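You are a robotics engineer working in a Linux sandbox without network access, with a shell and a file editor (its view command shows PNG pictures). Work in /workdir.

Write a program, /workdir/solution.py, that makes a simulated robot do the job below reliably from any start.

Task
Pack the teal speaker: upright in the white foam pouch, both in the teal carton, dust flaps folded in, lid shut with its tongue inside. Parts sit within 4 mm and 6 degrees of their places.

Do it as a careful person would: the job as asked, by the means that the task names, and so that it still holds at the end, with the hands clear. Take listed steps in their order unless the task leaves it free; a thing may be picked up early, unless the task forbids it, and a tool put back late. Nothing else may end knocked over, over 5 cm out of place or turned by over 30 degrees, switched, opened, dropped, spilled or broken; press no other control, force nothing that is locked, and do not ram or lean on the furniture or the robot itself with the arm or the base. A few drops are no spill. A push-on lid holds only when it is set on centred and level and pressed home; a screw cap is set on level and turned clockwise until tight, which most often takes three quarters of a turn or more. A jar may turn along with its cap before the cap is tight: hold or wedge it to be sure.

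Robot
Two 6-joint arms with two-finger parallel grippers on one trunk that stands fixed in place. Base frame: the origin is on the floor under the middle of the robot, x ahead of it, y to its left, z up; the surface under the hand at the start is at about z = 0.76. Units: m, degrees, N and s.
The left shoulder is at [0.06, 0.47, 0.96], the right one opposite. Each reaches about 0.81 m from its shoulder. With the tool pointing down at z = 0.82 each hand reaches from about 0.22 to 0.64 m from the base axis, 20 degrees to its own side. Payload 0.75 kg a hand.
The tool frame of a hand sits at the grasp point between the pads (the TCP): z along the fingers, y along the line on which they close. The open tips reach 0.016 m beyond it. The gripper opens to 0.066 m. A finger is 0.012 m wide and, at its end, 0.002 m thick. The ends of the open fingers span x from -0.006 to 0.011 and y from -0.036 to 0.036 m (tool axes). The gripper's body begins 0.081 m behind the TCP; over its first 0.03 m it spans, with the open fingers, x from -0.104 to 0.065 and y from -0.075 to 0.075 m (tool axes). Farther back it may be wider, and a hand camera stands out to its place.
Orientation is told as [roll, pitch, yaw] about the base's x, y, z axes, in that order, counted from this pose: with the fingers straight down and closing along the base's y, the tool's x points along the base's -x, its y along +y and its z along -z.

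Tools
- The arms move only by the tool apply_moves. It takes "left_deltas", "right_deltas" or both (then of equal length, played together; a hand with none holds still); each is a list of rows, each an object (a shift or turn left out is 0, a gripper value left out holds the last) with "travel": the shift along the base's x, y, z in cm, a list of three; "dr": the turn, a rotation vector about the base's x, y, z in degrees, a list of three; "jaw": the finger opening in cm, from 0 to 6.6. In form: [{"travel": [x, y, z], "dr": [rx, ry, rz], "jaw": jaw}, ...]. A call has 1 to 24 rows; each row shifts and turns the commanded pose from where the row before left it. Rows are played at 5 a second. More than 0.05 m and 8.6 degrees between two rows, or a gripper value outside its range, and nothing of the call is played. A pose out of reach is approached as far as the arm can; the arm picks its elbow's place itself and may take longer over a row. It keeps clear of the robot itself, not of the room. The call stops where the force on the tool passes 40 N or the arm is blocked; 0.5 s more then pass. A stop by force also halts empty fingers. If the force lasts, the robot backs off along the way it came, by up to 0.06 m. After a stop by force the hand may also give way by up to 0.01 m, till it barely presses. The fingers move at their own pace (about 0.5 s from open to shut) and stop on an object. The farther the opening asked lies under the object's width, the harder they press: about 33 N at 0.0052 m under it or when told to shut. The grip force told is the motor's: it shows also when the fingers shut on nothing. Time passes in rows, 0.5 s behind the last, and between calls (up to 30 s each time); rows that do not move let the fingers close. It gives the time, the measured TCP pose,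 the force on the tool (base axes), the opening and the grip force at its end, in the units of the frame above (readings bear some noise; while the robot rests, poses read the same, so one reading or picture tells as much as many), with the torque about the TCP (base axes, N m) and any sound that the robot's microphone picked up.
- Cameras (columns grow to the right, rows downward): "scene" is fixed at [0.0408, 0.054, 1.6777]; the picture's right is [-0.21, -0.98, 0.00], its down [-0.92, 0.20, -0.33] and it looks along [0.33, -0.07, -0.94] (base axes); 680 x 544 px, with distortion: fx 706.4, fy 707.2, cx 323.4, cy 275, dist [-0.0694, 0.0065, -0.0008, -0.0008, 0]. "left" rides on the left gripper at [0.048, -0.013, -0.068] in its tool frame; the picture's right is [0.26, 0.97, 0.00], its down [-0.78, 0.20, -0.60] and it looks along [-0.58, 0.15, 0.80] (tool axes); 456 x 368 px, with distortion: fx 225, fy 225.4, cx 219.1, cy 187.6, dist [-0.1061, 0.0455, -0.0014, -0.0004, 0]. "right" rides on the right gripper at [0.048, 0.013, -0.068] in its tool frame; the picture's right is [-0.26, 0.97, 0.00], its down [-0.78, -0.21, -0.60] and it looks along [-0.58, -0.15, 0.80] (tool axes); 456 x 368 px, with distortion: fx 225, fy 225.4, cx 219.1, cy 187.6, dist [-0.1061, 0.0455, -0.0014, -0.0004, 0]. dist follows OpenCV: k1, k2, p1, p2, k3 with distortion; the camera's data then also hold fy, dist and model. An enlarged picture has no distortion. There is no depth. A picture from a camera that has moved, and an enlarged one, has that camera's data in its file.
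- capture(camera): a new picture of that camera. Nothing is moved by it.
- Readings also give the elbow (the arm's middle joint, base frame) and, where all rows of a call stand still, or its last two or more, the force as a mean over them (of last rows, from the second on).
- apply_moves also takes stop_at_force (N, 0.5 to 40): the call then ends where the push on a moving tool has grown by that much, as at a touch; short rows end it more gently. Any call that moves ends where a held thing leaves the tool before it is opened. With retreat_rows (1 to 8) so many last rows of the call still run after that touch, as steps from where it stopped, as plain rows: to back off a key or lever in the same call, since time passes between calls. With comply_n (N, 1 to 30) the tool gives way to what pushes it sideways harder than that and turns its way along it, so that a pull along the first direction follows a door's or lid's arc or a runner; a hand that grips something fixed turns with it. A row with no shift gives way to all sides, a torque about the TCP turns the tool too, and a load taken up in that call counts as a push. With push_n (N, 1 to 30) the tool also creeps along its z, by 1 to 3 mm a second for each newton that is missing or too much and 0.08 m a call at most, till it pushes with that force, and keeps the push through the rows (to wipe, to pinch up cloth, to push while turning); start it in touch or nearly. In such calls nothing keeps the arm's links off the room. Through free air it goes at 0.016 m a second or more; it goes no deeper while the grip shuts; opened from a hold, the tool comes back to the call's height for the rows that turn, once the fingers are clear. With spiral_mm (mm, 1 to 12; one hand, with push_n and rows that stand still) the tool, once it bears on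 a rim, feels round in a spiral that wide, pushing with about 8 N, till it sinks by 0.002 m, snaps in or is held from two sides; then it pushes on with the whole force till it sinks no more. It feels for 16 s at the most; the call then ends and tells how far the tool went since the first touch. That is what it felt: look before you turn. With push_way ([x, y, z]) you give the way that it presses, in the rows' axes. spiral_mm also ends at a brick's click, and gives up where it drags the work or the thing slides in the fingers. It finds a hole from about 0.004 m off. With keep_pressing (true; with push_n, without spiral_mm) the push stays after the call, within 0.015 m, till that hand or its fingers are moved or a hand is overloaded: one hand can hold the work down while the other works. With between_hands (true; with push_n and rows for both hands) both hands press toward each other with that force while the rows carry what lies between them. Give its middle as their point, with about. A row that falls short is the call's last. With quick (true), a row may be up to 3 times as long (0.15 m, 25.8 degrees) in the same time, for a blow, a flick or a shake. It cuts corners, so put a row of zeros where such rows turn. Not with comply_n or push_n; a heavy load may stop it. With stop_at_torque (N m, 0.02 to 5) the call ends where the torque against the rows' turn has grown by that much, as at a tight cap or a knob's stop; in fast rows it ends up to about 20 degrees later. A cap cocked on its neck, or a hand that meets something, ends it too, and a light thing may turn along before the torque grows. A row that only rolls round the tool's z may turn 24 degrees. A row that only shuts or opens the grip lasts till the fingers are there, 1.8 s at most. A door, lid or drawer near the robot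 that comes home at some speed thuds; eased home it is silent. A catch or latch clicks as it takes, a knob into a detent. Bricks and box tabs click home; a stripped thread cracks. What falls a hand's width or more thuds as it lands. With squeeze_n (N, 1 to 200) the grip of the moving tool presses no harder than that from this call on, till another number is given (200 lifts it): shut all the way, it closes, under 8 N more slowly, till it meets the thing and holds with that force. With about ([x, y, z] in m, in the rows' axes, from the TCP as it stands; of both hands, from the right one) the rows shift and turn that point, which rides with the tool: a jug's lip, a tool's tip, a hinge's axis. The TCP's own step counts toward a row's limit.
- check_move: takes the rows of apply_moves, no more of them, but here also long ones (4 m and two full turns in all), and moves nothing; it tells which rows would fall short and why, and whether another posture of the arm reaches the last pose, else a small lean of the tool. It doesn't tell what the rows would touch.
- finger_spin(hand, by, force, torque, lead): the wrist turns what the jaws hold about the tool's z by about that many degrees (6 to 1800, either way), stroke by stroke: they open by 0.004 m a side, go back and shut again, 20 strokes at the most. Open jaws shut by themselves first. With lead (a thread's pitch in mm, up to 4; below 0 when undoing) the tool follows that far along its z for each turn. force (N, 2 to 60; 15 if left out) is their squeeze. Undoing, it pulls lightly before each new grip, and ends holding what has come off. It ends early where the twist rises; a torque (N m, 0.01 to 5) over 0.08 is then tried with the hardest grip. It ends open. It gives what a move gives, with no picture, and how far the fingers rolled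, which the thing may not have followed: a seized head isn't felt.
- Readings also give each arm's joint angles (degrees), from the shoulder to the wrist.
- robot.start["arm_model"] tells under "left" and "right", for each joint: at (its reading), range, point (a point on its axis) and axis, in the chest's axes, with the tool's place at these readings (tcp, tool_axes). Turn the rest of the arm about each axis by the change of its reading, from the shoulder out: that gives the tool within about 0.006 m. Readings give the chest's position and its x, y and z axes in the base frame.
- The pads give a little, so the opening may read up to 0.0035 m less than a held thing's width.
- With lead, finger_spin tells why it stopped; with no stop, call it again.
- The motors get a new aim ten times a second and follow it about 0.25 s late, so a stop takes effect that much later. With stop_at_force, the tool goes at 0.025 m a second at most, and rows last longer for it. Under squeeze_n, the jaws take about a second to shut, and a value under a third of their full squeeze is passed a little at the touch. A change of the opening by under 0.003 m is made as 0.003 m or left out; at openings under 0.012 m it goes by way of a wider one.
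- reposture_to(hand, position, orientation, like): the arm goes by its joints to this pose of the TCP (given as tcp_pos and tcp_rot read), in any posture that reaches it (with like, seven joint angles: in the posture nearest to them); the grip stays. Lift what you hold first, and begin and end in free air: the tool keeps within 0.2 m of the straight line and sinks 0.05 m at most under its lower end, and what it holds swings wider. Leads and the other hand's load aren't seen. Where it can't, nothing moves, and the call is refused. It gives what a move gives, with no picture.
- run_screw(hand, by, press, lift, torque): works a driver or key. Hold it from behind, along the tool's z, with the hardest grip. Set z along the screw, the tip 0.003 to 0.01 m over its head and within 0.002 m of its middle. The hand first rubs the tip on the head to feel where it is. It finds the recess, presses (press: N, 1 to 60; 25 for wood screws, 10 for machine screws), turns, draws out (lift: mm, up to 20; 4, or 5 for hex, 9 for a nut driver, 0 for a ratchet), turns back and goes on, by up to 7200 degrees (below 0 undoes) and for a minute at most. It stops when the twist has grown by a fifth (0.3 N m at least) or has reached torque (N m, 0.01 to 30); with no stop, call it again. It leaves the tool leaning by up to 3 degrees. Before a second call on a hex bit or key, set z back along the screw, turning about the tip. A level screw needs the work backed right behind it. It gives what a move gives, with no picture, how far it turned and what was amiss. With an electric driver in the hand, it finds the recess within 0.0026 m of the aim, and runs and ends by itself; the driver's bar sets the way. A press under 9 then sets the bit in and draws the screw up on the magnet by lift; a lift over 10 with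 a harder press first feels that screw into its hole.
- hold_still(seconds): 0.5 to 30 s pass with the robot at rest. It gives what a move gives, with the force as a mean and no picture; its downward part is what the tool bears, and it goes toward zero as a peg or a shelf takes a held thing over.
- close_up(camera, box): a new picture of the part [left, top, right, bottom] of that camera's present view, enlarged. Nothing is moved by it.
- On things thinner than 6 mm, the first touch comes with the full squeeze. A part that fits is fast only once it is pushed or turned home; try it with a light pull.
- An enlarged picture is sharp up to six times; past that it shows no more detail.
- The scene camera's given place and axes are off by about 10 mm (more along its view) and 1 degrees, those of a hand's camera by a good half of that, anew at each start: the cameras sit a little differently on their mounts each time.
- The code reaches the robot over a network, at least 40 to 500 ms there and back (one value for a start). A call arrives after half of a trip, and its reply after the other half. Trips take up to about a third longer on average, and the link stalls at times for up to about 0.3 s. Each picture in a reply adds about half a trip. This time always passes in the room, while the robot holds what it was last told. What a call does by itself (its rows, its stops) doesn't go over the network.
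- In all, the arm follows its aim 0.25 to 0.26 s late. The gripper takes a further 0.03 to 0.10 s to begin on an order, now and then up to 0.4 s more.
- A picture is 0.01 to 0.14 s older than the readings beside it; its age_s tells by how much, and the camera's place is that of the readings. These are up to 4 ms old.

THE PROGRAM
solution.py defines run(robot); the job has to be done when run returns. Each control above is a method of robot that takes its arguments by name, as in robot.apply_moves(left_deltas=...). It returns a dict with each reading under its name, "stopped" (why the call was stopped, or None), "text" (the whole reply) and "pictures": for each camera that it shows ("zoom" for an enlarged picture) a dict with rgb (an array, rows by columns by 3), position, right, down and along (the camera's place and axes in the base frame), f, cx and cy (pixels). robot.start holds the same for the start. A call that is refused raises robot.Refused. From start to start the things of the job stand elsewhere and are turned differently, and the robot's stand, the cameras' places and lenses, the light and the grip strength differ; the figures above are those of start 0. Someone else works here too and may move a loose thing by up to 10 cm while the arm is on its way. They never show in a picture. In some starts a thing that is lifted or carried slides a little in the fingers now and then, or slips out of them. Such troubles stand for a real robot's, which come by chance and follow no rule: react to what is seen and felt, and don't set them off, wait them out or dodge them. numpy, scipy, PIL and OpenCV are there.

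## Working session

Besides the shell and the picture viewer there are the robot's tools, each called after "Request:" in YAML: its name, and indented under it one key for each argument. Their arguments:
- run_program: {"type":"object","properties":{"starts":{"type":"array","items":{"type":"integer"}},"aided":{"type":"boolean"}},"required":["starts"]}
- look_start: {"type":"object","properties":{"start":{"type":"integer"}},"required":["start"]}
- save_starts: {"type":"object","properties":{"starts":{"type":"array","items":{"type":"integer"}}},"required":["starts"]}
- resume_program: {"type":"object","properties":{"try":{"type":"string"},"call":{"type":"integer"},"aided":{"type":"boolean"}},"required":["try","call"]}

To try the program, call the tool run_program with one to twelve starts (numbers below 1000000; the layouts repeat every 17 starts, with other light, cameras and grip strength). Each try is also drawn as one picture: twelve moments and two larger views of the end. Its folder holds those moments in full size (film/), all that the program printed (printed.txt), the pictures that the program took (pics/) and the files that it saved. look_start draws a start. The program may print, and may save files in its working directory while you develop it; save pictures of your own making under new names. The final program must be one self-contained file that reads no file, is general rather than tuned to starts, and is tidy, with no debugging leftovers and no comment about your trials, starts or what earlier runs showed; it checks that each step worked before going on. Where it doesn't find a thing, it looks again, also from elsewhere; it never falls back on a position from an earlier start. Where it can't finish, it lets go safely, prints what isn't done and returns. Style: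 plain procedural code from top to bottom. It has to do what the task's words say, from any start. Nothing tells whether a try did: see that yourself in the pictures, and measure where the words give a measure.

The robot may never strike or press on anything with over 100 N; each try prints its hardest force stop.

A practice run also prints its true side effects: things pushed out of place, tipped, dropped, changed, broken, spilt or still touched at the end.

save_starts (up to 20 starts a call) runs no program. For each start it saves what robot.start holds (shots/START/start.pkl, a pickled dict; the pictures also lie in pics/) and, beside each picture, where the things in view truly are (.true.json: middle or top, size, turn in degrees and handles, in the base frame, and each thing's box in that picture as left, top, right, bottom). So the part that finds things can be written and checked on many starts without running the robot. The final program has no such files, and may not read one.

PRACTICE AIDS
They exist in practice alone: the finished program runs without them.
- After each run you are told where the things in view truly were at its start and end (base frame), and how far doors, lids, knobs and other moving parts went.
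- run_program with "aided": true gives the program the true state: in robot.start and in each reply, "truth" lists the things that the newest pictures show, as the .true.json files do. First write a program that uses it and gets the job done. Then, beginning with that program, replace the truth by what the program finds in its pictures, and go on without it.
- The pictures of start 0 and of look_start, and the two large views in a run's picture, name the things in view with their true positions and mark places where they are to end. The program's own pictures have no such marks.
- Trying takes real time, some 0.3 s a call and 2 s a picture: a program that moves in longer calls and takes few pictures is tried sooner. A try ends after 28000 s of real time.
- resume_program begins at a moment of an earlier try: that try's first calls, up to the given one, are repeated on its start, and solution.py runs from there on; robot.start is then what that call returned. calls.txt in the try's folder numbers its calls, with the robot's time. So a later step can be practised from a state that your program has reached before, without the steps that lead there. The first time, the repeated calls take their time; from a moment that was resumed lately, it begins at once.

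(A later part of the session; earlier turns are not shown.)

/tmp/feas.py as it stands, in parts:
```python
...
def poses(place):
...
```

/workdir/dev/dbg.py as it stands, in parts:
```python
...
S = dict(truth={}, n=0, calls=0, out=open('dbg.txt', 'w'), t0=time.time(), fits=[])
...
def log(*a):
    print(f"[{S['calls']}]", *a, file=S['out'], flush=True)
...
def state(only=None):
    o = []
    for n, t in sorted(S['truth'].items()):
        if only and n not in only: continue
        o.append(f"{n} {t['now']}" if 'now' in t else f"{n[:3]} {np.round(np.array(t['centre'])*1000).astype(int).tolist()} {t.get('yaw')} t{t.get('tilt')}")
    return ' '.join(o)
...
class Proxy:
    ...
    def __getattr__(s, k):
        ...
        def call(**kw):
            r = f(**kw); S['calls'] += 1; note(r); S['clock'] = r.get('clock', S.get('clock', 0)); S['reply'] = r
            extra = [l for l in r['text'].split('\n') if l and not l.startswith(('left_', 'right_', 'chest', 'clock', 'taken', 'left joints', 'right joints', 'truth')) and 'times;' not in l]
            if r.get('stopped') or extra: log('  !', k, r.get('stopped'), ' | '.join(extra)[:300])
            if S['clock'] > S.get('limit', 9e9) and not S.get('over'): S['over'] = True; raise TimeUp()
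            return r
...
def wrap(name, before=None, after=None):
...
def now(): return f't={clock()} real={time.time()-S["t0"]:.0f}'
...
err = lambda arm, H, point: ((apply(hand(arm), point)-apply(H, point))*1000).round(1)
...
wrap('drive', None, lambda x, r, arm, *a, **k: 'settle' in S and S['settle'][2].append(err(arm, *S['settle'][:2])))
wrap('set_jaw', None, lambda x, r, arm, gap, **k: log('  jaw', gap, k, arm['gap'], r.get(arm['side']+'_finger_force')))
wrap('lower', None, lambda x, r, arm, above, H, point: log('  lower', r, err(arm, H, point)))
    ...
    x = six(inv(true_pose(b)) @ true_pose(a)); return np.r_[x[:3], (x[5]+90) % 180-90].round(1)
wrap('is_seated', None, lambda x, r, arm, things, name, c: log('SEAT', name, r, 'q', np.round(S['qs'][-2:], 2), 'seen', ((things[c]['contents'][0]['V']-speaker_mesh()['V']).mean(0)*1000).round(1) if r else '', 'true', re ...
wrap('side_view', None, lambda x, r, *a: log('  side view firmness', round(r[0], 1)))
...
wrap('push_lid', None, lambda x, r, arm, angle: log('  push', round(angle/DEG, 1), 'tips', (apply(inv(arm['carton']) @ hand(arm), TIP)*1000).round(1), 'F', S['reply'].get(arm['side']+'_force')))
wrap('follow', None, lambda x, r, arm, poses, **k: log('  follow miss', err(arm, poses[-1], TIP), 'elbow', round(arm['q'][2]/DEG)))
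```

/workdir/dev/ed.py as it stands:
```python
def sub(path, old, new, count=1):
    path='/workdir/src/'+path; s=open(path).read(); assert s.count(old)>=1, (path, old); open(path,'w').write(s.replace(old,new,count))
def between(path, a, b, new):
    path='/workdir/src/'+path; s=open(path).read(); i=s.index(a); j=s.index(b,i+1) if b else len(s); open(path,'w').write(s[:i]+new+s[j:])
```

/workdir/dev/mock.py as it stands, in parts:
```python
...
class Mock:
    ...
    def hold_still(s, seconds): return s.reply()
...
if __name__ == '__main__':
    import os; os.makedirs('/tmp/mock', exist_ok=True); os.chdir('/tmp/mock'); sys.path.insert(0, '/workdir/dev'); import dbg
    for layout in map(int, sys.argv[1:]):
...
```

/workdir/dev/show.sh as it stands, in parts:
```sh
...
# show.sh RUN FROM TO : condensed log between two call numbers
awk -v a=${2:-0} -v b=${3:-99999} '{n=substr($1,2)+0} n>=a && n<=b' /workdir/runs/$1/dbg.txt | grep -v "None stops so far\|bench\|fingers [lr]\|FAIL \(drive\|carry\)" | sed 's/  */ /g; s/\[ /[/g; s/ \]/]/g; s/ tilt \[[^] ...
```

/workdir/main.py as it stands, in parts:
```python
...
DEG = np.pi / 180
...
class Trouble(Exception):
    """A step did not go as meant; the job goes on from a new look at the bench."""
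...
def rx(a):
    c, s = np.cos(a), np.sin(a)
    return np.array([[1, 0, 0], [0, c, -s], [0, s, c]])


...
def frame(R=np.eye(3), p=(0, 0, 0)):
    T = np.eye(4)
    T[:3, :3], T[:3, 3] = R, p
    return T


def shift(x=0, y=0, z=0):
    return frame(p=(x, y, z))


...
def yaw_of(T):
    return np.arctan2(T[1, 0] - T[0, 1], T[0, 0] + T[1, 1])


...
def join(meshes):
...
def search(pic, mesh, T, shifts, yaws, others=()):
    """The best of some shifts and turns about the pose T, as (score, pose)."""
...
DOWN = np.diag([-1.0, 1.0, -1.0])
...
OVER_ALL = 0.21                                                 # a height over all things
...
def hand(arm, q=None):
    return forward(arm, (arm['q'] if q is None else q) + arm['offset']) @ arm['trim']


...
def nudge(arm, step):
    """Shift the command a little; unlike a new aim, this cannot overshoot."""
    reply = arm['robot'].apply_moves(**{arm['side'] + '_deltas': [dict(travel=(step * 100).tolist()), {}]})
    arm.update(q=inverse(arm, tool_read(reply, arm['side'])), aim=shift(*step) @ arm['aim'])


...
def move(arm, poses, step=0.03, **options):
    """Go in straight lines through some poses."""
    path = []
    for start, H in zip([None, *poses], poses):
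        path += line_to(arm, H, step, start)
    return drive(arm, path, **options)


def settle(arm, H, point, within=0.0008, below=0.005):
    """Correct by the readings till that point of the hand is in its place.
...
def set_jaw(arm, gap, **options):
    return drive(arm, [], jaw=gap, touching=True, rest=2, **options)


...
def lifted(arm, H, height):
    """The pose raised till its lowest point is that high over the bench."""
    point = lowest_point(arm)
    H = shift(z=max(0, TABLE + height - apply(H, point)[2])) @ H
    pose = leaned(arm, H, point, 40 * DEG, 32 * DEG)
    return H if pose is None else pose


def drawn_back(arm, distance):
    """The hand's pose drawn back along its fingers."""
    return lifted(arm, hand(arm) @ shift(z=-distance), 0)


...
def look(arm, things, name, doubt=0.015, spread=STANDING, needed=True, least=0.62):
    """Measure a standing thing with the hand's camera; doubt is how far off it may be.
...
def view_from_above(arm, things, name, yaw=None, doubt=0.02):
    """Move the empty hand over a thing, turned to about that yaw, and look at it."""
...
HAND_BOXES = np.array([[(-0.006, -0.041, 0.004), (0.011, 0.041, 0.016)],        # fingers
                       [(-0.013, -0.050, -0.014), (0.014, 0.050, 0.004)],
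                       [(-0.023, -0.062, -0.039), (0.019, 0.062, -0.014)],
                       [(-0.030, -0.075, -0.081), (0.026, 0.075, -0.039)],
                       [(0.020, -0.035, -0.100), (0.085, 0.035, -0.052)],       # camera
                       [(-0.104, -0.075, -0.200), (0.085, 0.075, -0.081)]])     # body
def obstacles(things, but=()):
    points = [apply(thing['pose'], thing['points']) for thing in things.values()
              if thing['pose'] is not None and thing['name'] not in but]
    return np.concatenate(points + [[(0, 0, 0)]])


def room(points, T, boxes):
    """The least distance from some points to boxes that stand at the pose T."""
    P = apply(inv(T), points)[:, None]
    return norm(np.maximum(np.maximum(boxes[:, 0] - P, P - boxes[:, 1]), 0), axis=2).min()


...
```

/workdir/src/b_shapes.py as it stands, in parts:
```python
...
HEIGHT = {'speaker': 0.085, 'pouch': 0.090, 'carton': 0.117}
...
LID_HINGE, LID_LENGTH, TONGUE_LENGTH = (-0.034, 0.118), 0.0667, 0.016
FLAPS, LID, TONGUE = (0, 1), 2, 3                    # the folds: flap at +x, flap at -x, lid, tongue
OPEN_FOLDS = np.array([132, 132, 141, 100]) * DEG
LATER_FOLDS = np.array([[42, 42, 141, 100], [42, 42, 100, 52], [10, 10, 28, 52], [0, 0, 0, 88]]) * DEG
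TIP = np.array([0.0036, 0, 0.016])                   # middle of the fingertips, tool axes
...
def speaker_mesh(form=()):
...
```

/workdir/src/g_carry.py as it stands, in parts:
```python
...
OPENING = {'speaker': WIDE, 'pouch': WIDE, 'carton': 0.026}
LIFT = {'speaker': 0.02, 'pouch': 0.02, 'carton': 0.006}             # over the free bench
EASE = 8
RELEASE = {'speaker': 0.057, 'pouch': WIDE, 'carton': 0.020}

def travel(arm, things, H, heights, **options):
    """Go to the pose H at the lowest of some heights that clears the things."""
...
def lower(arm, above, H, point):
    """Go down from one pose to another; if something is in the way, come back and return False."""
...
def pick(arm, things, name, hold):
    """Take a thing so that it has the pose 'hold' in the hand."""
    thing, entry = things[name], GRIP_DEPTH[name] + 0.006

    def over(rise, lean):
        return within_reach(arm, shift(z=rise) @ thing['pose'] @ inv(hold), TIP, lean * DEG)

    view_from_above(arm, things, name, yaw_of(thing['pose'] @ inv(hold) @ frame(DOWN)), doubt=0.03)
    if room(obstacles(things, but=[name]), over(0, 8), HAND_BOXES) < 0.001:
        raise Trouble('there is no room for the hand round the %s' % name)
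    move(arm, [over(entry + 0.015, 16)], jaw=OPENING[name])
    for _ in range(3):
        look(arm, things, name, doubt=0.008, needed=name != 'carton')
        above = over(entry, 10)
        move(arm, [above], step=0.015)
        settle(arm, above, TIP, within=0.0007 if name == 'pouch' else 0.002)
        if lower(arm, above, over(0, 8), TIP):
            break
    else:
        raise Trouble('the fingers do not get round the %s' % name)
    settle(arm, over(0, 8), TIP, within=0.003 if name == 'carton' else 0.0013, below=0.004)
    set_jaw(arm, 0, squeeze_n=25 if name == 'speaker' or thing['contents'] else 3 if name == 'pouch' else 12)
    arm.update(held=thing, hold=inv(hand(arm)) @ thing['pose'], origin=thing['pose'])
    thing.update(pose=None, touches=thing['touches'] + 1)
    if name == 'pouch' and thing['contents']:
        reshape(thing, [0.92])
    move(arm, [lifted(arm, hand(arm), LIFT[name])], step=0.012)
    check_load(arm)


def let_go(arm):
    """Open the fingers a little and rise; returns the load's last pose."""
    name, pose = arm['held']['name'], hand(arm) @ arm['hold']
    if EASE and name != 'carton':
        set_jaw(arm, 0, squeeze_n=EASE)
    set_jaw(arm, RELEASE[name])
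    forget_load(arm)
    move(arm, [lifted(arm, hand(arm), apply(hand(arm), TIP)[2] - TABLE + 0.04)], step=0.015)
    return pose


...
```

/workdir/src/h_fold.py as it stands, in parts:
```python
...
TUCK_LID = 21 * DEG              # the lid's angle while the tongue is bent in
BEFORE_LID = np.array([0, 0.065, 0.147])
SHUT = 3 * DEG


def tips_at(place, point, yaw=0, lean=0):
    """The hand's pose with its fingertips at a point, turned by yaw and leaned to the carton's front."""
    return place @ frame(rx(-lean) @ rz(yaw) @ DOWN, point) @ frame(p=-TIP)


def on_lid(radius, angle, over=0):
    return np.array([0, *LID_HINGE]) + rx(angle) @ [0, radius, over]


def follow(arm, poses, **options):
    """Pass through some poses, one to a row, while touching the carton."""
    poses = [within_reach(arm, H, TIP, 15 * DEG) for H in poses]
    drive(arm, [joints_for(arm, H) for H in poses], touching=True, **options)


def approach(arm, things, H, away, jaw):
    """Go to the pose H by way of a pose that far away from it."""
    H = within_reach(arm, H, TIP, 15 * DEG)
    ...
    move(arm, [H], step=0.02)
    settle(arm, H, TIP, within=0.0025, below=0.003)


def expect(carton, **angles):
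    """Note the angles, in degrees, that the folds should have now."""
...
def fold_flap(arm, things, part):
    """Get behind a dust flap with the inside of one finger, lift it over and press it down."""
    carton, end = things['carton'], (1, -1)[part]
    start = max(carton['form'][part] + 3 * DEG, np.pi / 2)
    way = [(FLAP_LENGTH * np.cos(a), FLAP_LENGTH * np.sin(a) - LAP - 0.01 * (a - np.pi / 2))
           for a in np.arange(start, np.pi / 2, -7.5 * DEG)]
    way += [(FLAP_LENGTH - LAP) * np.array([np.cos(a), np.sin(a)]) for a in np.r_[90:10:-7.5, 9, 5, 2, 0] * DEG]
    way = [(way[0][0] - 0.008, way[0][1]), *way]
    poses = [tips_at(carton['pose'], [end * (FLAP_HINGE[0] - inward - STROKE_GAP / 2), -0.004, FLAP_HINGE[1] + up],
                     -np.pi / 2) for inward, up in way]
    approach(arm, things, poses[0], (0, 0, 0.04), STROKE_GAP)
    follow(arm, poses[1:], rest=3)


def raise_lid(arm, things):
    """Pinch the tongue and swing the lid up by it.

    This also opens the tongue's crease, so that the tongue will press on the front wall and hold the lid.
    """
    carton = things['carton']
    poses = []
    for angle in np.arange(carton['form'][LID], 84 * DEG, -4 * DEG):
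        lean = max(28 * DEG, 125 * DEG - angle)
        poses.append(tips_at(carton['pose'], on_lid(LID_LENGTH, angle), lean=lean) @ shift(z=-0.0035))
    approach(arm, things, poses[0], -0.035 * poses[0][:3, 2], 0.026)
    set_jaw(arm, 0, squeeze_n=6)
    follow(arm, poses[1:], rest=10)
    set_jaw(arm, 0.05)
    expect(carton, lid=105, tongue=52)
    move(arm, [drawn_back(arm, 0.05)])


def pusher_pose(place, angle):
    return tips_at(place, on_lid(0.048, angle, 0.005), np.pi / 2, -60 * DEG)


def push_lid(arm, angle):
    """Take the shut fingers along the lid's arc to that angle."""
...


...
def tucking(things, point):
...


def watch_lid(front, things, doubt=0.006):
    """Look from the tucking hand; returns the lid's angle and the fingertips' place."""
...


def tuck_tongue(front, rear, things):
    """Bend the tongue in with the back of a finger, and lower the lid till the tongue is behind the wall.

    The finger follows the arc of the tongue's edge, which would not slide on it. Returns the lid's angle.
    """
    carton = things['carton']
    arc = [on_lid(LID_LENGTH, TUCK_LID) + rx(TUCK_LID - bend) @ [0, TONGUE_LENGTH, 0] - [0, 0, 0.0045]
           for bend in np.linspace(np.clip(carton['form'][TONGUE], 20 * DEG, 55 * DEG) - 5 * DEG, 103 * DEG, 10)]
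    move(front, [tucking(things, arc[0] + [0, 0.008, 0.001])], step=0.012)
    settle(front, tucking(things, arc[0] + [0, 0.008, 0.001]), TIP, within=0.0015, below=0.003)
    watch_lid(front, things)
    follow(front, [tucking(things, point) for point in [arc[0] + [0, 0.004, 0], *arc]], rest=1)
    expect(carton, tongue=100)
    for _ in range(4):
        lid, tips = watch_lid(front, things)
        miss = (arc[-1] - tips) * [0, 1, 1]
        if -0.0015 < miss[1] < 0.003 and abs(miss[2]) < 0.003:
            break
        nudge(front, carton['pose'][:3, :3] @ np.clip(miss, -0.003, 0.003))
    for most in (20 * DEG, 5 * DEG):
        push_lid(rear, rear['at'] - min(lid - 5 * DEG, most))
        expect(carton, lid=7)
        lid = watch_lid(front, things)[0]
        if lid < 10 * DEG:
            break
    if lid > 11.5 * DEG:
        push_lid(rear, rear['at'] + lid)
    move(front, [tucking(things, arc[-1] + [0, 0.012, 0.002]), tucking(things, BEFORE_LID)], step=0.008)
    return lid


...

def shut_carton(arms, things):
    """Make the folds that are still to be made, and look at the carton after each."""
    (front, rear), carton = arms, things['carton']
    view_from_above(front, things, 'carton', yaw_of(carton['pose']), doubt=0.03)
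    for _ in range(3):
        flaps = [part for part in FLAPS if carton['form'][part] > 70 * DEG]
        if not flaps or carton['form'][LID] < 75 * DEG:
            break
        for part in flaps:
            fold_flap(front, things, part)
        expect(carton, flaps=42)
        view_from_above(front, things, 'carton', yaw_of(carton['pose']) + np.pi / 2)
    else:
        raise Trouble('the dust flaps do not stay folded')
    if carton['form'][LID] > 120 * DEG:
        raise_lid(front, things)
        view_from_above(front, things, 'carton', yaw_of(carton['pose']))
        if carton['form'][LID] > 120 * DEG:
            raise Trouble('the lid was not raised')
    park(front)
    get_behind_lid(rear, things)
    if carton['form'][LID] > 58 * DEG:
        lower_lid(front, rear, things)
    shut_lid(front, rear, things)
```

View /tmp/m.png

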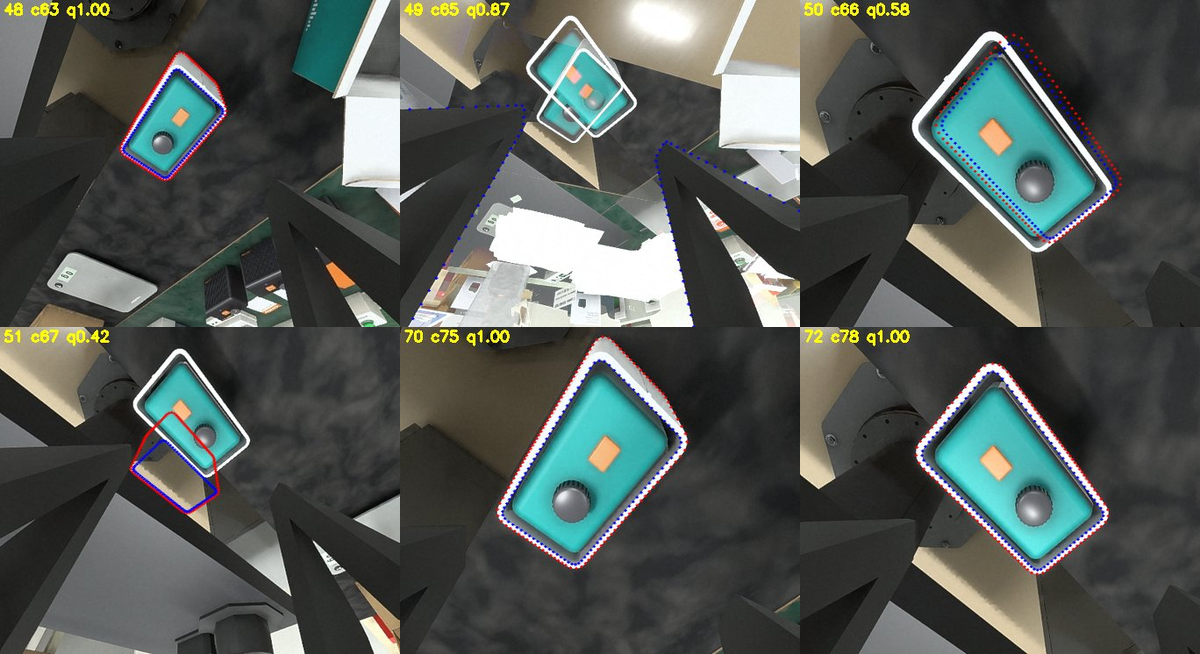

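```bash
cd /workdir
cat > /tmp/e1.py <<'E'
import sys; sys.path.insert(0, '/workdir/dev')
from ed import *
sub('h_fold.py', "    follow(arm, poses[1:], rest=3)\n", "    follow(arm, poses[1:], rest=3)\n    move(arm, [lifted(arm, hand(arm), HEIGHT['carton'] + 0.04)], step=0.015)\n")
between('h_fold.py', "    poses = []\n    for angle in np.arange(carton['form'][LID], 84", "def pusher_pose", '''    poses = [tips_at(carton['pose'], on_lid(LID_LENGTH, angle), lean=20 * DEG) @ shift(z=-0.0035)
             for angle in np.linspace(carton['form'][LID], 85 * DEG, 15)]
    approach(arm, things, poses[0], -0.035 * poses[0][:3, 2], 0.026)
    set_jaw(arm, 0, squeeze_n=3)
    follow(arm, poses[1:], rest=9)
    set_jaw(arm, 0.05)
    expect(carton, lid=105, tongue=UNFOLDED)
    move(arm, [drawn_back(arm, 0.05)])


''')
sub('h_fold.py', "SHUT = 3 * DEG\n", "UNFOLDED = 35                    # the tongue's angle in degrees, once its crease is opened\n")
between('h_fold.py', "def tuck_tongue", "def shut_carton", '''def tuck_tongue(front, rear, things, lid):
    """Bend the tongue in with the back of a finger, and lower the lid till the tongue is behind the wall.

    The finger follows the arc of the tongue's edge, which would not slide on it.
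    """
    carton = things['carton']
    for _ in range(3):
        if not -3.5 * DEG < lid - TUCK_LID < 1.5 * DEG:
            push_lid(rear, rear['at'] - np.clip(lid - TUCK_LID, -5 * DEG, 12 * DEG))
            lid = watch_lid(front, things)[0]
    arc = [on_lid(LID_LENGTH, TUCK_LID) + rx(TUCK_LID - bend) @ [0, TONGUE_LENGTH, 0] - [0, 0, under]
           for bend, under in np.linspace((25 * DEG, 0.006), (103 * DEG, 0.0035), 12)]
    move(front, [tucking(things, arc[0] + [0, 0.008, 0])], step=0.012)
    settle(front, tucking(things, arc[0] + [0, 0.008, 0]), TIP, within=0.0015, below=0.003)
    watch_lid(front, things)
    follow(front, [tucking(things, point) for point in [arc[0] + [0, 0.004, 0], *arc]], rest=1)
    expect(carton, tongue=100)
    for _ in range(4):
        lid, tips = watch_lid(front, things)
        miss = (arc[-1] - tips) * [0, 1, 1]
        if -0.0015 < miss[1] < 0.003 and abs(miss[2]) < 0.003:
            break
        nudge(front, carton['pose'][:3, :3] @ np.clip(miss, -0.003, 0.003))
    for most in (20 * DEG, 5 * DEG):
        push_lid(rear, rear['at'] - min(lid - 5 * DEG, most))
        expect(carton, lid=7)
        lid = watch_lid(front, things)[0]
        if lid < 10 * DEG:
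            break
    move(front, [tucking(things, arc[-1] + [0, 0.012, 0.002]), tucking(things, BEFORE_LID)], step=0.008)


def shut_lid(front, rear, things):
    """Tuck the tongue in and press the lid home, till it stays shut.

    If the lid springs open, it is pressed down once with the tongue outside, which opens its crease further.
    """
    carton, clear = things['carton'], 26
    push_lid(rear, clear * DEG)
    expect(carton, lid=min(clear, carton['form'][LID] / DEG))
    travel(front, things, tucking(things, BEFORE_LID), (0.16, OVER_ALL), jaw=0.0, squeeze_n=10)
    lid = watch_lid(front, things, doubt=0.012)[0]
    if lid > 45 * DEG:
        raise Trouble('the lid does not come down')
    for attempt in range(7):
        if attempt % 2 == 0 and lid > 14 * DEG:
            tuck_tongue(front, rear, things, lid)
        push_lid(rear, -5 * DEG)
        push_lid(rear, (clear + 3) * DEG)
        expect(carton, lid=0, tongue=88)
        front['robot'].hold_still(seconds=3)
        lid = watch_lid(front, things)[0]
        if lid < 4 * DEG:
            return
    raise Trouble('the lid does not stay shut')


''')
sub('g_carry.py', "EASE = 8\n", "")
sub('g_carry.py', "    if EASE and name != 'carton':\n        set_jaw(arm, 0, squeeze_n=EASE)\n", "")
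between('g_carry.py', "    view_from_above(arm, things, name, yaw_of(thing['pose'] @ inv(hold)", "    else:\n        raise Trouble('the fingers do not get round", '''    for _ in range(4):
        view_from_above(arm, things, name, yaw_of(thing['pose'] @ inv(hold) @ frame(DOWN)), doubt=0.03)
        if room(obstacles(things, but=[name]), over(0, 8), HAND_BOXES) < 0.001:
            raise Trouble('there is no room for the hand round the %s' % name)
        seen = thing['pose']
        move(arm, [over(entry + 0.015, 16)], jaw=OPENING[name])
        look(arm, things, name, doubt=0.008, needed=name != 'carton')
        if norm((thing['pose'] - seen)[:2, 3]) > 0.008:
            continue
        above = over(entry, 10)
        move(arm, [above], step=0.015)
        settle(arm, above, TIP, within=0.0007 if name == 'pouch' else 0.002)
        if lower(arm, above, over(0, 8), TIP):
            break
''')
sub('b_shapes.py', "[42, 42, 100, 52], [10, 10, 28, 52]", "[42, 42, 100, 35], [10, 10, 28, 40]")
E
python3 /tmp/e1.py && sh dev/build.sh && python3 - <<'E'
import re
s = open('/workdir/dev/dbg.py').read()
s = s.replace("'seen', ((things[c]['contents'][0]['V']-speaker_mesh()['V']).mean(0)*1000).round(1) if r else ''", "'seen', ((things[c]['contents'][0]['V'][:128].mean(0)-speaker_mesh()['V'][:128].mean(0))*1000).round(1) if r else ''")
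s = s.replace("if r.get('stopped') or extra:", "extra = [l for l in extra if not l.startswith('stops so far')]\n            if r.get('stopped') or extra:")
s = s.replace("""wrap('set_jaw', None, lambda x, r, arm, gap, **k: log('  jaw', gap, k, arm['gap'], r.get(arm['side']+'_finger_force')))""", """wrap('set_jaw', None, lambda x, r, arm, gap, **k: log('  jaw', gap, k, arm['gap'], r.get(arm['side']+'_finger_force'), state(['carton', 'pouch', 'speaker', 'lid', 'tongue'] if len(S['world'][1]) == 1 else ['pouch', 'speaker'])))""")
s = s.replace("""'elbow', round(arm['q'][2]/DEG)))\n""", """'elbow', round(arm['q'][2]/DEG), state(['carton', 'lid', 'tongue'])))\n""") if False else s
s = s.replace("""log('  follow miss', err(arm, poses[-1], TIP), 'elbow', round(arm['q'][2]/DEG)))""", """log('  follow miss', err(arm, poses[-1], TIP), 'elbow', round(arm['q'][2]/DEG), state(['carton', 'lid', 'tongue'])))""")
open('/workdir/dev/dbg.py', 'w').write(s)
E
cat > dev/sol_dbg.py <<'E'
import sys, os; sys.path.insert(0, '/workdir/dev')
import dbg
def run(robot):
    dbg.S['limit'] = 620
    try: dbg.m.run(dbg.Proxy(robot))
    except dbg.TimeUp: print('time up')
    dbg.log('END', dbg.state(), dbg.now())
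E
cp dev/sol_dbg.py solution.py; timeout 500 python3 dev/mock.py 4 2>&1 | tail -5; tail -5 /tmp/mock/dbg.txt | cut -c1-200
```

```text
4 t=282 calls=178 ['speaker falls 22 into pouch', 'pouch falls 1 into None', 'carton falls 0 into None', 'pouch falls 49 into carton'] spe [0.0, 0.4, 4.0, -180.0] pou [0.8, 0.5, 4.0, -0.1] folds [ 0.  0.  0. 88.]
[168] CK shut_lid car [412, 135, 818] 5 t0 pou [412, 135, 809] 5 t0 spe [412, 136, 811] -175 t0 IN [0.  0.4 4.  0. ] [0.8 0.5 4.  0. ] t=266.2 real=20
[170]   jaw 0.014 {} 0.014000000000000002 None car [412, 135, 818] 5 t0 pou [412, 135, 809] 5 t0 spe [412, 136, 811] -175 t0
[172]   jaw 0.066 {'squeeze_n': 200} 0.066 None car [412, 135, 818] 5 t0 pou [412, 135, 809] 5 t0 spe [412, 136, 811] -175 t0
[174]   jaw 0.014 {} 0.014000000000000002 None car [412, 135, 818] 5 t0 pou [412, 135, 809] 5 t0 spe [412, 136, 811] -175 t0
[176]   jaw 0.066 {'squeeze_n': 200} 0.066 None car [412, 135, 818] 5 t0 pou [412, 135, 809] 5 t0 spe [412, 136, 811] -175 t0
```

Request:
run_program:
  starts: [3,8,9,10]
  aided: true

```text
start 3: the program ran to its end; ended at 621 s after 335 calls; force stops 0; side effects: gift lid is still touched; picture: runs/034_start3/film.png
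truly, at the start (base frame, m): teal carton middle [0.371, 0.135, 0.819], turned 3.0 degrees; white foam pouch middle [0.44, -0.2, 0.805], turned 123.0 degrees; teal speaker middle [0.32, -0.077, 0.808], turned 30.0 degrees; left teal dust flap middle [0.438, 0.137, 0.889], turned to 132.0 degrees (shut 0.0, open 90.0); right teal dust flap middle [0.304, 0.13, 0.889], turned to 132.0 degrees (shut 0.0, open 90.0); teal carton lid middle [0.374, 0.076, 0.899], turned to 140.1 degrees (shut 0.0, open 90.0); tongue of the teal carton middle [0.375, 0.056, 0.926], turned to 100.0 degrees (shut 90.0, open 0.0); right dust flap middle [0.621, 0.218, 0.894], turned to 90.0 degrees (shut 0.0, open 90.0); volume knob middle [0.554, 0.033, 0.85], turned to 60.0 degrees (shut 0.0, open 120.0); tuck flap middle [0.653, 0.163, 0.952], turned to 12.0 degrees (shut 90.0, open 0.0); left dust flap middle [0.623, 0.106, 0.894], turned to 90.0 degrees (shut 0.0, open 90.0); carton lid middle [0.655, 0.163, 0.911], turned to 90.0 degrees (shut 0.0, open 90.0); power key middle [0.557, 0.006, 0.846], slid to -0.0 (shut 0.0, open 0.002); speaker carton middle [0.621, 0.162, 0.819], turned 91.0 degrees; portable speaker middle [0.555, 0.009, 0.802], turned -86.0 degrees; right dust flap middle [0.695, 0.225, 0.894], turned to 90.0 degrees (shut 0.0, open 90.0)
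truly, at the end (base frame, m): teal carton middle [0.376, 0.133, 0.819], turned -2.0 degrees; white foam pouch middle [0.375, 0.133, 0.809], turned 179.0 degrees; teal speaker middle [0.375, 0.135, 0.816], turned 179.0 degrees; teal carton lid middle [0.376, 0.132, 0.878], turned to -0.0 degrees (shut 0.0, open 90.0); tongue of the teal carton middle [0.377, 0.166, 0.87], turned to 87.8 degrees (shut 90.0, open 0.0); left teal dust flap middle [0.414, 0.13, 0.877], turned to 0.6 degrees (shut 0.0, open 90.0); right teal dust flap middle [0.337, 0.133, 0.877], turned to 0.6 degrees (shut 0.0, open 90.0); volume knob middle [0.554, 0.033, 0.85], turned to 60.0 degrees (shut 0.0, open 120.0); power key middle [0.557, 0.006, 0.846], slid to -0.0 (shut 0.0, open 0.002); portable speaker middle [0.555, 0.009, 0.802], turned -86.0 degrees; right dust flap middle [0.621, 0.218, 0.894], turned to 90.0 degrees (shut 0.0, open 90.0); left dust flap middle [0.623, 0.106, 0.894], turned to 90.0 degrees (shut 0.0, open 90.0); speaker carton middle [0.621, 0.162, 0.819], turned 91.0 degrees; carrying strap middle [0.558, -0.036, 0.809], turned to -0.0 degrees (shut 0.0, open 180.0); tuck flap middle [0.653, 0.163, 0.952], turned to 12.0 degrees (shut 90.0, open 0.0); carton lid middle [0.655, 0.163, 0.911], turned to 90.0 degrees (shut 0.0, open 90.0)
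truly, parts that move: left teal dust flap turns from 0 (shut) to 90 (open) degrees: 132 at the start, 0.5 to 132 on the way, 0.6 at the end; right teal dust flap turns from 0 (shut) to 90 (open) degrees: 132 at the start, -0 to 132.1 on the way, 0.6 at the end; teal carton lid turns from 0 (shut) to 90 (open) degrees: 140.1 at the start, -0 to 145.4 on the way, -0 at the end; tongue of the teal carton turns from 90 (shut) to 0 (open) degrees: 100 at the start, 0.4 to 110 on the way, 87.8 at the end; right dust flap turns from 0 (shut) to 90 (open) degrees: 90 at the start, 90 to 90 on the way, 90 at the end; volume knob turns from 0 (shut) to 120 (open) degrees: 60 at the start, 60 to 60 on the way, 60 at the end; tuck flap turns from 90 (shut) to 0 (open) degrees: 12 at the start, 12 to 12 on the way, 12 at the end; left dust flap turns from 0 (shut) to 90 (open) degrees: 90 at the start, 90 to 90 on the way, 90 at the end
Going on from a new look: the carton is not where it was seen before
Going on from a new look: the lid does not stay shut
time up

start 8: the program ran to its end; ended at 639 s after 260 calls; force stops 0; side effects: none; picture: runs/034_start8/film.png
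truly, at the start (base frame, m): teal carton middle [0.42, 0.173, 0.819], turned -47.0 degrees; white foam pouch middle [0.443, -0.155, 0.805], turned -137.0 degrees; teal speaker middle [0.395, -0.016, 0.808], turned -81.0 degrees; right teal dust flap middle [0.373, 0.221, 0.889], turned to 132.0 degrees (shut 0.0, open 90.0); tongue of the teal carton middle [0.362, 0.119, 0.926], turned to 100.0 degrees (shut 90.0, open 0.0); teal carton lid middle [0.376, 0.132, 0.899], turned to 140.1 degrees (shut 0.0, open 90.0); left teal dust flap middle [0.464, 0.122, 0.889], turned to 132.0 degrees (shut 0.0, open 90.0); right dust flap middle [0.621, 0.218, 0.894], turned to 90.0 degrees (shut 0.0, open 90.0); tuck flap middle [0.653, 0.162, 0.952], turned to 12.0 degrees (shut 90.0, open 0.0); left dust flap middle [0.623, 0.106, 0.894], turned to 90.0 degrees (shut 0.0, open 90.0); carton lid middle [0.655, 0.162, 0.911], turned to 90.0 degrees (shut 0.0, open 90.0); volume knob middle [0.554, 0.033, 0.85], turned to 60.0 degrees (shut 0.0, open 120.0); speaker carton middle [0.621, 0.162, 0.819], turned 91.0 degrees; power key middle [0.557, 0.006, 0.846], slid to -0.0 (shut 0.0, open 0.002); right dust flap middle [0.695, 0.225, 0.894], turned to 90.0 degrees (shut 0.0, open 90.0); portable speaker middle [0.555, 0.008, 0.802], turned -86.0 degrees
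truly, at the end (base frame, m): teal carton middle [0.355, 0.134, 0.819], turned 4.0 degrees; white foam pouch middle [0.356, 0.135, 0.809], turned 4.0 degrees; teal speaker middle [0.356, 0.135, 0.816], turned 4.0 degrees; check scale tare button middle [0.274, -0.485, 0.779], slid to -0.0 (shut 0.0, open 0.002); check scale middle [0.36, -0.43, 0.769], turned -90.0 degrees; tongue of the teal carton middle [0.352, 0.166, 0.902], turned to 63.6 degrees (shut 90.0, open 0.0); teal carton lid middle [0.355, 0.13, 0.892], turned to 25.3 degrees (shut 0.0, open 90.0); right teal dust flap middle [0.316, 0.13, 0.878], turned to 4.3 degrees (shut 0.0, open 90.0); scrap of tape middle [0.583, 0.423, 0.76], turned -48.0 degrees; power key middle [0.567, -0.234, 0.846], slid to -0.0 (shut 0.0, open 0.002); volume knob middle [0.565, -0.207, 0.85], turned to 60.0 degrees (shut 0.0, open 120.0)
truly, parts that move: right teal dust flap turns from 0 (shut) to 90 (open) degrees: 132 at the start, -0 to 132.1 on the way, 4.3 at the end; tongue of the teal carton turns from 90 (shut) to 0 (open) degrees: 100 at the start, 0.5 to 110 on the way, 63.6 at the end; teal carton lid turns from 0 (shut) to 90 (open) degrees: 140.1 at the start, -0 to 144 on the way, 25.3 at the end; left teal dust flap turns from 0 (shut) to 90 (open) degrees: 132 at the start, -0 to 132 on the way, 4.3 at the end; right dust flap turns from 0 (shut) to 90 (open) degrees: 90 at the start, 90 to 90 on the way, 90 at the end; tuck flap turns from 90 (shut) to 0 (open) degrees: 12 at the start, 12 to 12 on the way, 12 at the end; left dust flap turns from 0 (shut) to 90 (open) degrees: 90 at the start, 90 to 90 on the way, 90 at the end; carton lid turns from 0 (shut) to 90 (open) degrees: 90 at the start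, 90 to 90 on the way, 90 at the end
Going on from a new look: the lid does not stay shut
time up

start 9: the program ran to its end; ended at 392 s after 222 calls; force stops 0; side effects: none; picture: runs/034_start9/film.png
truly, at the start (base frame, m): teal carton middle [0.438, 0.075, 0.819], turned 129.0 degrees; white foam pouch middle [0.405, -0.138, 0.805], turned 91.0 degrees; teal speaker middle [0.296, -0.077, 0.808], turned -166.0 degrees; left teal dust flap middle [0.398, 0.129, 0.889], turned to 132.0 degrees (shut 0.0, open 90.0); teal carton lid middle [0.485, 0.112, 0.899], turned to 140.1 degrees (shut 0.0, open 90.0); tongue of the teal carton middle [0.5, 0.125, 0.926], turned to 100.0 degrees (shut 90.0, open 0.0); right teal dust flap middle [0.482, 0.024, 0.889], turned to 132.0 degrees (shut 0.0, open 90.0); volume knob middle [0.554, -0.017, 0.85], turned to 60.0 degrees (shut 0.0, open 120.0); volume knob middle [0.563, -0.137, 0.85], turned to 60.0 degrees (shut 0.0, open 120.0); power key middle [0.562, -0.164, 0.846], slid to -0.0 (shut 0.0, open 0.002); right dust flap middle [0.621, 0.168, 0.894], turned to 90.0 degrees (shut 0.0, open 90.0); left dust flap middle [0.623, 0.056, 0.894], turned to 90.0 degrees (shut 0.0, open 90.0); power key middle [0.557, -0.044, 0.846], slid to -0.0 (shut 0.0, open 0.002); tuck flap middle [0.653, 0.113, 0.952], turned to 12.0 degrees (shut 90.0, open 0.0); volume knob middle [0.565, -0.257, 0.85], turned to 60.0 degrees (shut 0.0, open 120.0); carrying strap middle [0.555, -0.206, 0.809], turned to -0.0 degrees (shut 0.0, open 180.0)
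truly, at the end (base frame, m): teal carton middle [0.335, 0.126, 0.819], turned 3.0 degrees; white foam pouch middle [0.336, 0.123, 0.809], turned -177.0 degrees; teal speaker middle [0.337, 0.123, 0.816], turned 2.0 degrees; check scale tare button middle [0.274, -0.535, 0.779], slid to -0.0 (shut 0.0, open 0.002); check scale middle [0.36, -0.48, 0.769], turned -90.0 degrees; tongue of the teal carton middle [0.334, 0.158, 0.87], turned to 87.8 degrees (shut 90.0, open 0.0); carrying strap middle [0.567, -0.326, 0.809], turned to -0.0 degrees (shut 0.0, open 180.0); teal carton lid middle [0.335, 0.124, 0.878], turned to 0.0 degrees (shut 0.0, open 90.0); right teal dust flap middle [0.297, 0.122, 0.877], turned to 0.6 degrees (shut 0.0, open 90.0); left teal dust flap middle [0.373, 0.126, 0.877], turned to 0.6 degrees (shut 0.0, open 90.0); portable speaker middle [0.565, -0.281, 0.802], turned -87.0 degrees
truly, parts that move: left teal dust flap turns from 0 (shut) to 90 (open) degrees: 132 at the start, -0 to 132.1 on the way, 0.6 at the end; teal carton lid turns from 0 (shut) to 90 (open) degrees: 140.1 at the start, -0 to 143.8 on the way, 0 at the end; tongue of the teal carton turns from 90 (shut) to 0 (open) degrees: 100 at the start, 0.5 to 106 on the way, 87.8 at the end; right teal dust flap turns from 0 (shut) to 90 (open) degrees: 132 at the start, -0 to 132.1 on the way, 0.6 at the end; volume knob turns from 0 (shut) to 120 (open) degrees: 60 at the start, 60 to 60 on the way, 60 at the end; volume knob turns from 0 (shut) to 120 (open) degrees: 60 at the start, 60 to 60 on the way, 60 at the end; power key slides from 0 (shut) to 2 (open) mm: -0 at the start, -0 to -0 on the way, -0 at the end; right dust flap turns from 0 (shut) to 90 (open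) degrees: 90 at the start, 90 to 90 on the way, 90 at the end
Going on from a new look: the right arm was stopped: stopped in row 8 (right hand): the held thing left the tool; the commanded pose is now the measured one

start 10: the program ran to its end; ended at 625 s after 245 calls; force stops 0; side effects: none; picture: runs/034_start10/film.png
truly, at the start (base frame, m): teal carton middle [0.384, 0.16, 0.819], turned 148.0 degrees; white foam pouch middle [0.464, -0.063, 0.805], turned -117.0 degrees; teal speaker middle [0.34, -0.131, 0.808], turned -51.0 degrees; left teal dust flap middle [0.328, 0.197, 0.889], turned to 132.0 degrees (shut 0.0, open 90.0); tongue of the teal carton middle [0.426, 0.228, 0.926], turned to 100.0 degrees (shut 90.0, open 0.0); teal carton lid middle [0.416, 0.211, 0.899], turned to 140.1 degrees (shut 0.0, open 90.0); right teal dust flap middle [0.442, 0.126, 0.889], turned to 132.0 degrees (shut 0.0, open 90.0); volume knob middle [0.604, 0.083, 0.85], turned to 60.0 degrees (shut 0.0, open 120.0); power key middle [0.607, 0.056, 0.846], slid to -0.0 (shut 0.0, open 0.002); portable speaker middle [0.605, 0.059, 0.802], turned -86.0 degrees; left dust flap middle [0.673, 0.156, 0.894], turned to 90.0 degrees (shut 0.0, open 90.0); volume knob middle [0.613, -0.037, 0.85], turned to 60.0 degrees (shut 0.0, open 120.0); right dust flap middle [0.671, 0.268, 0.894], turned to 90.0 degrees (shut 0.0, open 90.0); power key middle [0.612, -0.064, 0.846], slid to -0.0 (shut 0.0, open 0.002); tuck flap middle [0.703, 0.213, 0.952], turned to 12.0 degrees (shut 90.0, open 0.0); check scale tare button middle [0.324, -0.435, 0.779], slid to -0.0 (shut 0.0, open 0.002)
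truly, at the end (base frame, m): teal carton middle [0.342, 0.132, 0.819], turned 6.0 degrees; white foam pouch middle [0.342, 0.133, 0.809], turned 6.0 degrees; teal speaker middle [0.345, 0.134, 0.816], turned 6.0 degrees; check scale tare button middle [0.324, -0.435, 0.779], slid to -0.0 (shut 0.0, open 0.002); check scale middle [0.41, -0.38, 0.769], turned -90.0 degrees; tongue of the teal carton middle [0.339, 0.162, 0.907], turned to 62.4 degrees (shut 90.0, open 0.0); teal carton lid middle [0.342, 0.126, 0.894], turned to 29.6 degrees (shut 0.0, open 90.0); right teal dust flap middle [0.304, 0.126, 0.878], turned to 5.1 degrees (shut 0.0, open 90.0); left teal dust flap middle [0.38, 0.134, 0.878], turned to 5.1 degrees (shut 0.0, open 90.0); scrap of tape middle [0.633, 0.473, 0.76], turned -48.0 degrees
truly, parts that move: left teal dust flap turns from 0 (shut) to 90 (open) degrees: 132 at the start, -0 to 132.1 on the way, 5.1 at the end; tongue of the teal carton turns from 90 (shut) to 0 (open) degrees: 100 at the start, 0.5 to 110 on the way, 62.4 at the end; teal carton lid turns from 0 (shut) to 90 (open) degrees: 140.1 at the start, -0 to 144.1 on the way, 29.6 at the end; right teal dust flap turns from 0 (shut) to 90 (open) degrees: 132 at the start, -0 to 132.1 on the way, 5.1 at the end; volume knob turns from 0 (shut) to 120 (open) degrees: 60 at the start, 60 to 60 on the way, 60 at the end; power key slides from 0 (shut) to 2 (open) mm: -0 at the start, -0 to -0 on the way, -0 at the end; left dust flap turns from 0 (shut) to 90 (open) degrees: 90 at the start, 90 to 90 on the way, 90 at the end; volume knob turns from 0 (shut) to 120 (open) degrees: 60 at the start, 60 to 60 on the way, 60 at the end
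Going on from a new look: the lid does not stay shut
time up
```

```bash
cd /workdir; cat > dev/lid.sh <<'E'
#!/bin/sh
# lid.sh RUN FROM TO : only lid and tongue truths
awk -v a=${2:-0} -v b=${3:-99999} '{n=substr($1,2)+0} n>=a && n<=b' /workdir/runs/$1/dbg.txt | python3 -c "
import sys, re
out = []
for l in sys.stdin:
    m = re.search(r'lid (-?[\d.]+) .*tongue (-?[\d.]+)', l); n = l.split()[0][1:-1]
    tag = 'look' if ' look ' in l else l.split()[2] if ' CK ' in l else 'fol' if 'follow' in l else 'jaw' if ' jaw ' in l else None
    if 'FAIL' in l: out.append('FAIL')
    if ' push ' in l: out[-1] += '(p%s)' % l.split()[2]
    if m and tag and tag != 'look': out.append('%s:%s %.0f/%.0f' % (n, tag[:5], float(m[1]), float(m[2])))
    elif m and tag: out.append('%.0f/%.0f' % (float(m[1]), float(m[2])))
print(' | '.join(out))"
E
for s in 3 8 9 10; do n=$(grep "CK fold_flap" runs/034_start$s/dbg.txt | tail -1 | sed 's/\[\([0-9]*\).*/\1/'); echo "== $s"; sh dev/lid.sh 034_start$s $n $((n+75)); done
```

```text
== 3
111:fold_ 144/100 | 144/100 | 117:jaw 145/75 | 118:fol 88/16 | 119:jaw 100/35 | 120:raise 100/35 | 100/35 | 100/35 | 127:get_b 100/35 | 132:fol 49/36(p46.0) | 133:lower 49/36 | 134:fol 26/36(p26.0) | 26/37 | 137:fol 22/37(p21.4) | 21/37 | 21/37 | 141:fol 22/103 | 22/103 | 143:fol 2/90(p4.1) | 2/90 | 145:tuck_ 2/90 | 146:fol -0/88(p-5.0) | 147:fol 29/57(p29.0) | 29/57 | 150:fol -0/0(p-5.0) | 151:fol 27/23(p29.0) | 28/23 | 154:fol 21/23(p21.9) | 21/23 | 22/23 | 159:fol 22/101 | 22/101 | 161:fol 3/103(p4.4) | 2/90 | 163:tuck_ 2/90 | 164:fol -0/88(p-5.0) | 165:fol 27/56(p29.0) | 28/56 | 168:fol -0/0(p-5.0) | 169:fol 28/23(p29.0) | 29/24 | 172:fol 19/24(p20.7) | 19/24 | 19/24 | 176:fol 11/29 | FAIL | FAIL | FAIL | FAIL | 180:jaw 6/5 | 182:jaw 19/23 | 184:jaw 19/23 | 186:jaw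 30/24
== 8
134:fold_ 143/100 | 143/100 | 141:jaw 144/75 | 142:fol 87/15 | 143:jaw 99/34 | 144:raise 99/34 | 99/34 | 99/34 | 152:get_b 99/34 | 157:fol 46/35(p46.0) | 158:lower 46/35 | 159:fol 24/36(p26.0) | 24/36 | 162:fol 19/36(p22.6) | 19/36 | 18/36 | 167:fol 18/98 | 18/98 | 18/108 | 171:fol 6/110(p8.9) | 6/110 | 173:tuck_ 5/92 | 174:fol -0/88(p-5.0) | 175:fol 25/63(p29.0) | 26/62 | 178:fol -0/0(p-5.0) | 179:fol 25/23(p29.0) | 26/23 | 182:fol 23/23(p24.2) | 22/23 | 184:fol 18/23(p22.1) | 18/23 | 18/23 | 189:fol 18/68 | 18/68 | 20/107 | 193:fol 1/90(p6.7) | 1/89 | 195:tuck_ 1/89 | 196:fol -0/88(p-5.0) | 197:fol 23/58(p29.0) | 24/58 | 200:fol -0/0(p-5.0) | 201:fol 24/23(p29.0) | 25/23 | 204:fol 24/23(p24.1) | 21/23 | 21/23 | 209:fol 22/72
== 9
149:fold_ 142/100 | 142/100 | 155:jaw 144/74 | 156:fol 90/17 | 157:jaw 101/36 | 158:raise 101/36 | 101/36 | 101/36 | 165:get_b 101/36 | 172:fol 51/37(p46.0) | 173:lower 50/37 | 174:fol 27/38(p26.0) | 27/38 | 177:fol 19/38(p20.2) | 19/38 | 19/38 | 181:fol 21/106 | 21/106 | 183:fol 2/89(p4.2) | 2/89 | 185:tuck_ 2/90 | 186:fol -0/88(p-5.0) | 187:fol 29/58(p29.0) | 30/58 | 190:fol -0/0(p-5.0) | 191:fol 30/23(p29.0) | 30/23 | 194:fol 14/23(p17.0) | 14/23 | 196:fol 19/24(p22.0) | 19/24 | 20/24 | 201:fol 26/79 | 26/79 | 26/104 | 205:fol -0/88(p2.0) | -0/88 | 207:tuck_ -0/88 | 208:fol -0/88(p-5.0) | 209:fol 0/88(p29.0) | 0/88 | 211:shut_ 0/88 | 213:jaw 0/88 | 215:jaw 0/88 | 217:jaw 0/88 | 220:jaw 0/88
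== 10
134:fold_ 142/100 | 142/100 | 141:jaw 144/74 | 142:fol 88/17 | 143:jaw 100/36 | 144:raise 100/36 | 100/36 | 100/36 | 151:get_b 100/36 | 158:fol 51/37(p46.0) | 159:lower 51/37 | 160:fol 28/37(p26.0) | 27/37 | 163:fol 20/38(p20.2) | 20/38 | 20/38 | 167:fol 20/105 | 20/105 | 169:fol 3/109(p4.7) | 2/90 | 171:tuck_ 2/90 | 172:fol -0/88(p-5.0) | 173:fol 29/60(p29.0) | 30/60 | 176:fol -0/0(p-5.0) | 177:fol 29/23(p29.0) | 30/23 | 180:fol 19/23(p19.9) | 18/23 | 19/23 | 184:fol 19/102 | 19/103 | 19/110 | 188:fol 8/110(p5.8) | 6/110 | 190:tuck_ 5/92 | 191:fol -0/88(p-5.0) | 192:fol 29/64(p29.0) | 30/64 | 195:fol -0/0(p-5.0) | 196:fol 28/23(p29.0) | 29/23 | 199:fol 20/23(p20.7) | 20/23 | 20/24 | 204:fol 20/104 | 20/105 | 206:fol 9/109(p4.7) | 8/110 | 208:tuck_ 5/92 | 209:fol -0/88(p-5.0)
```

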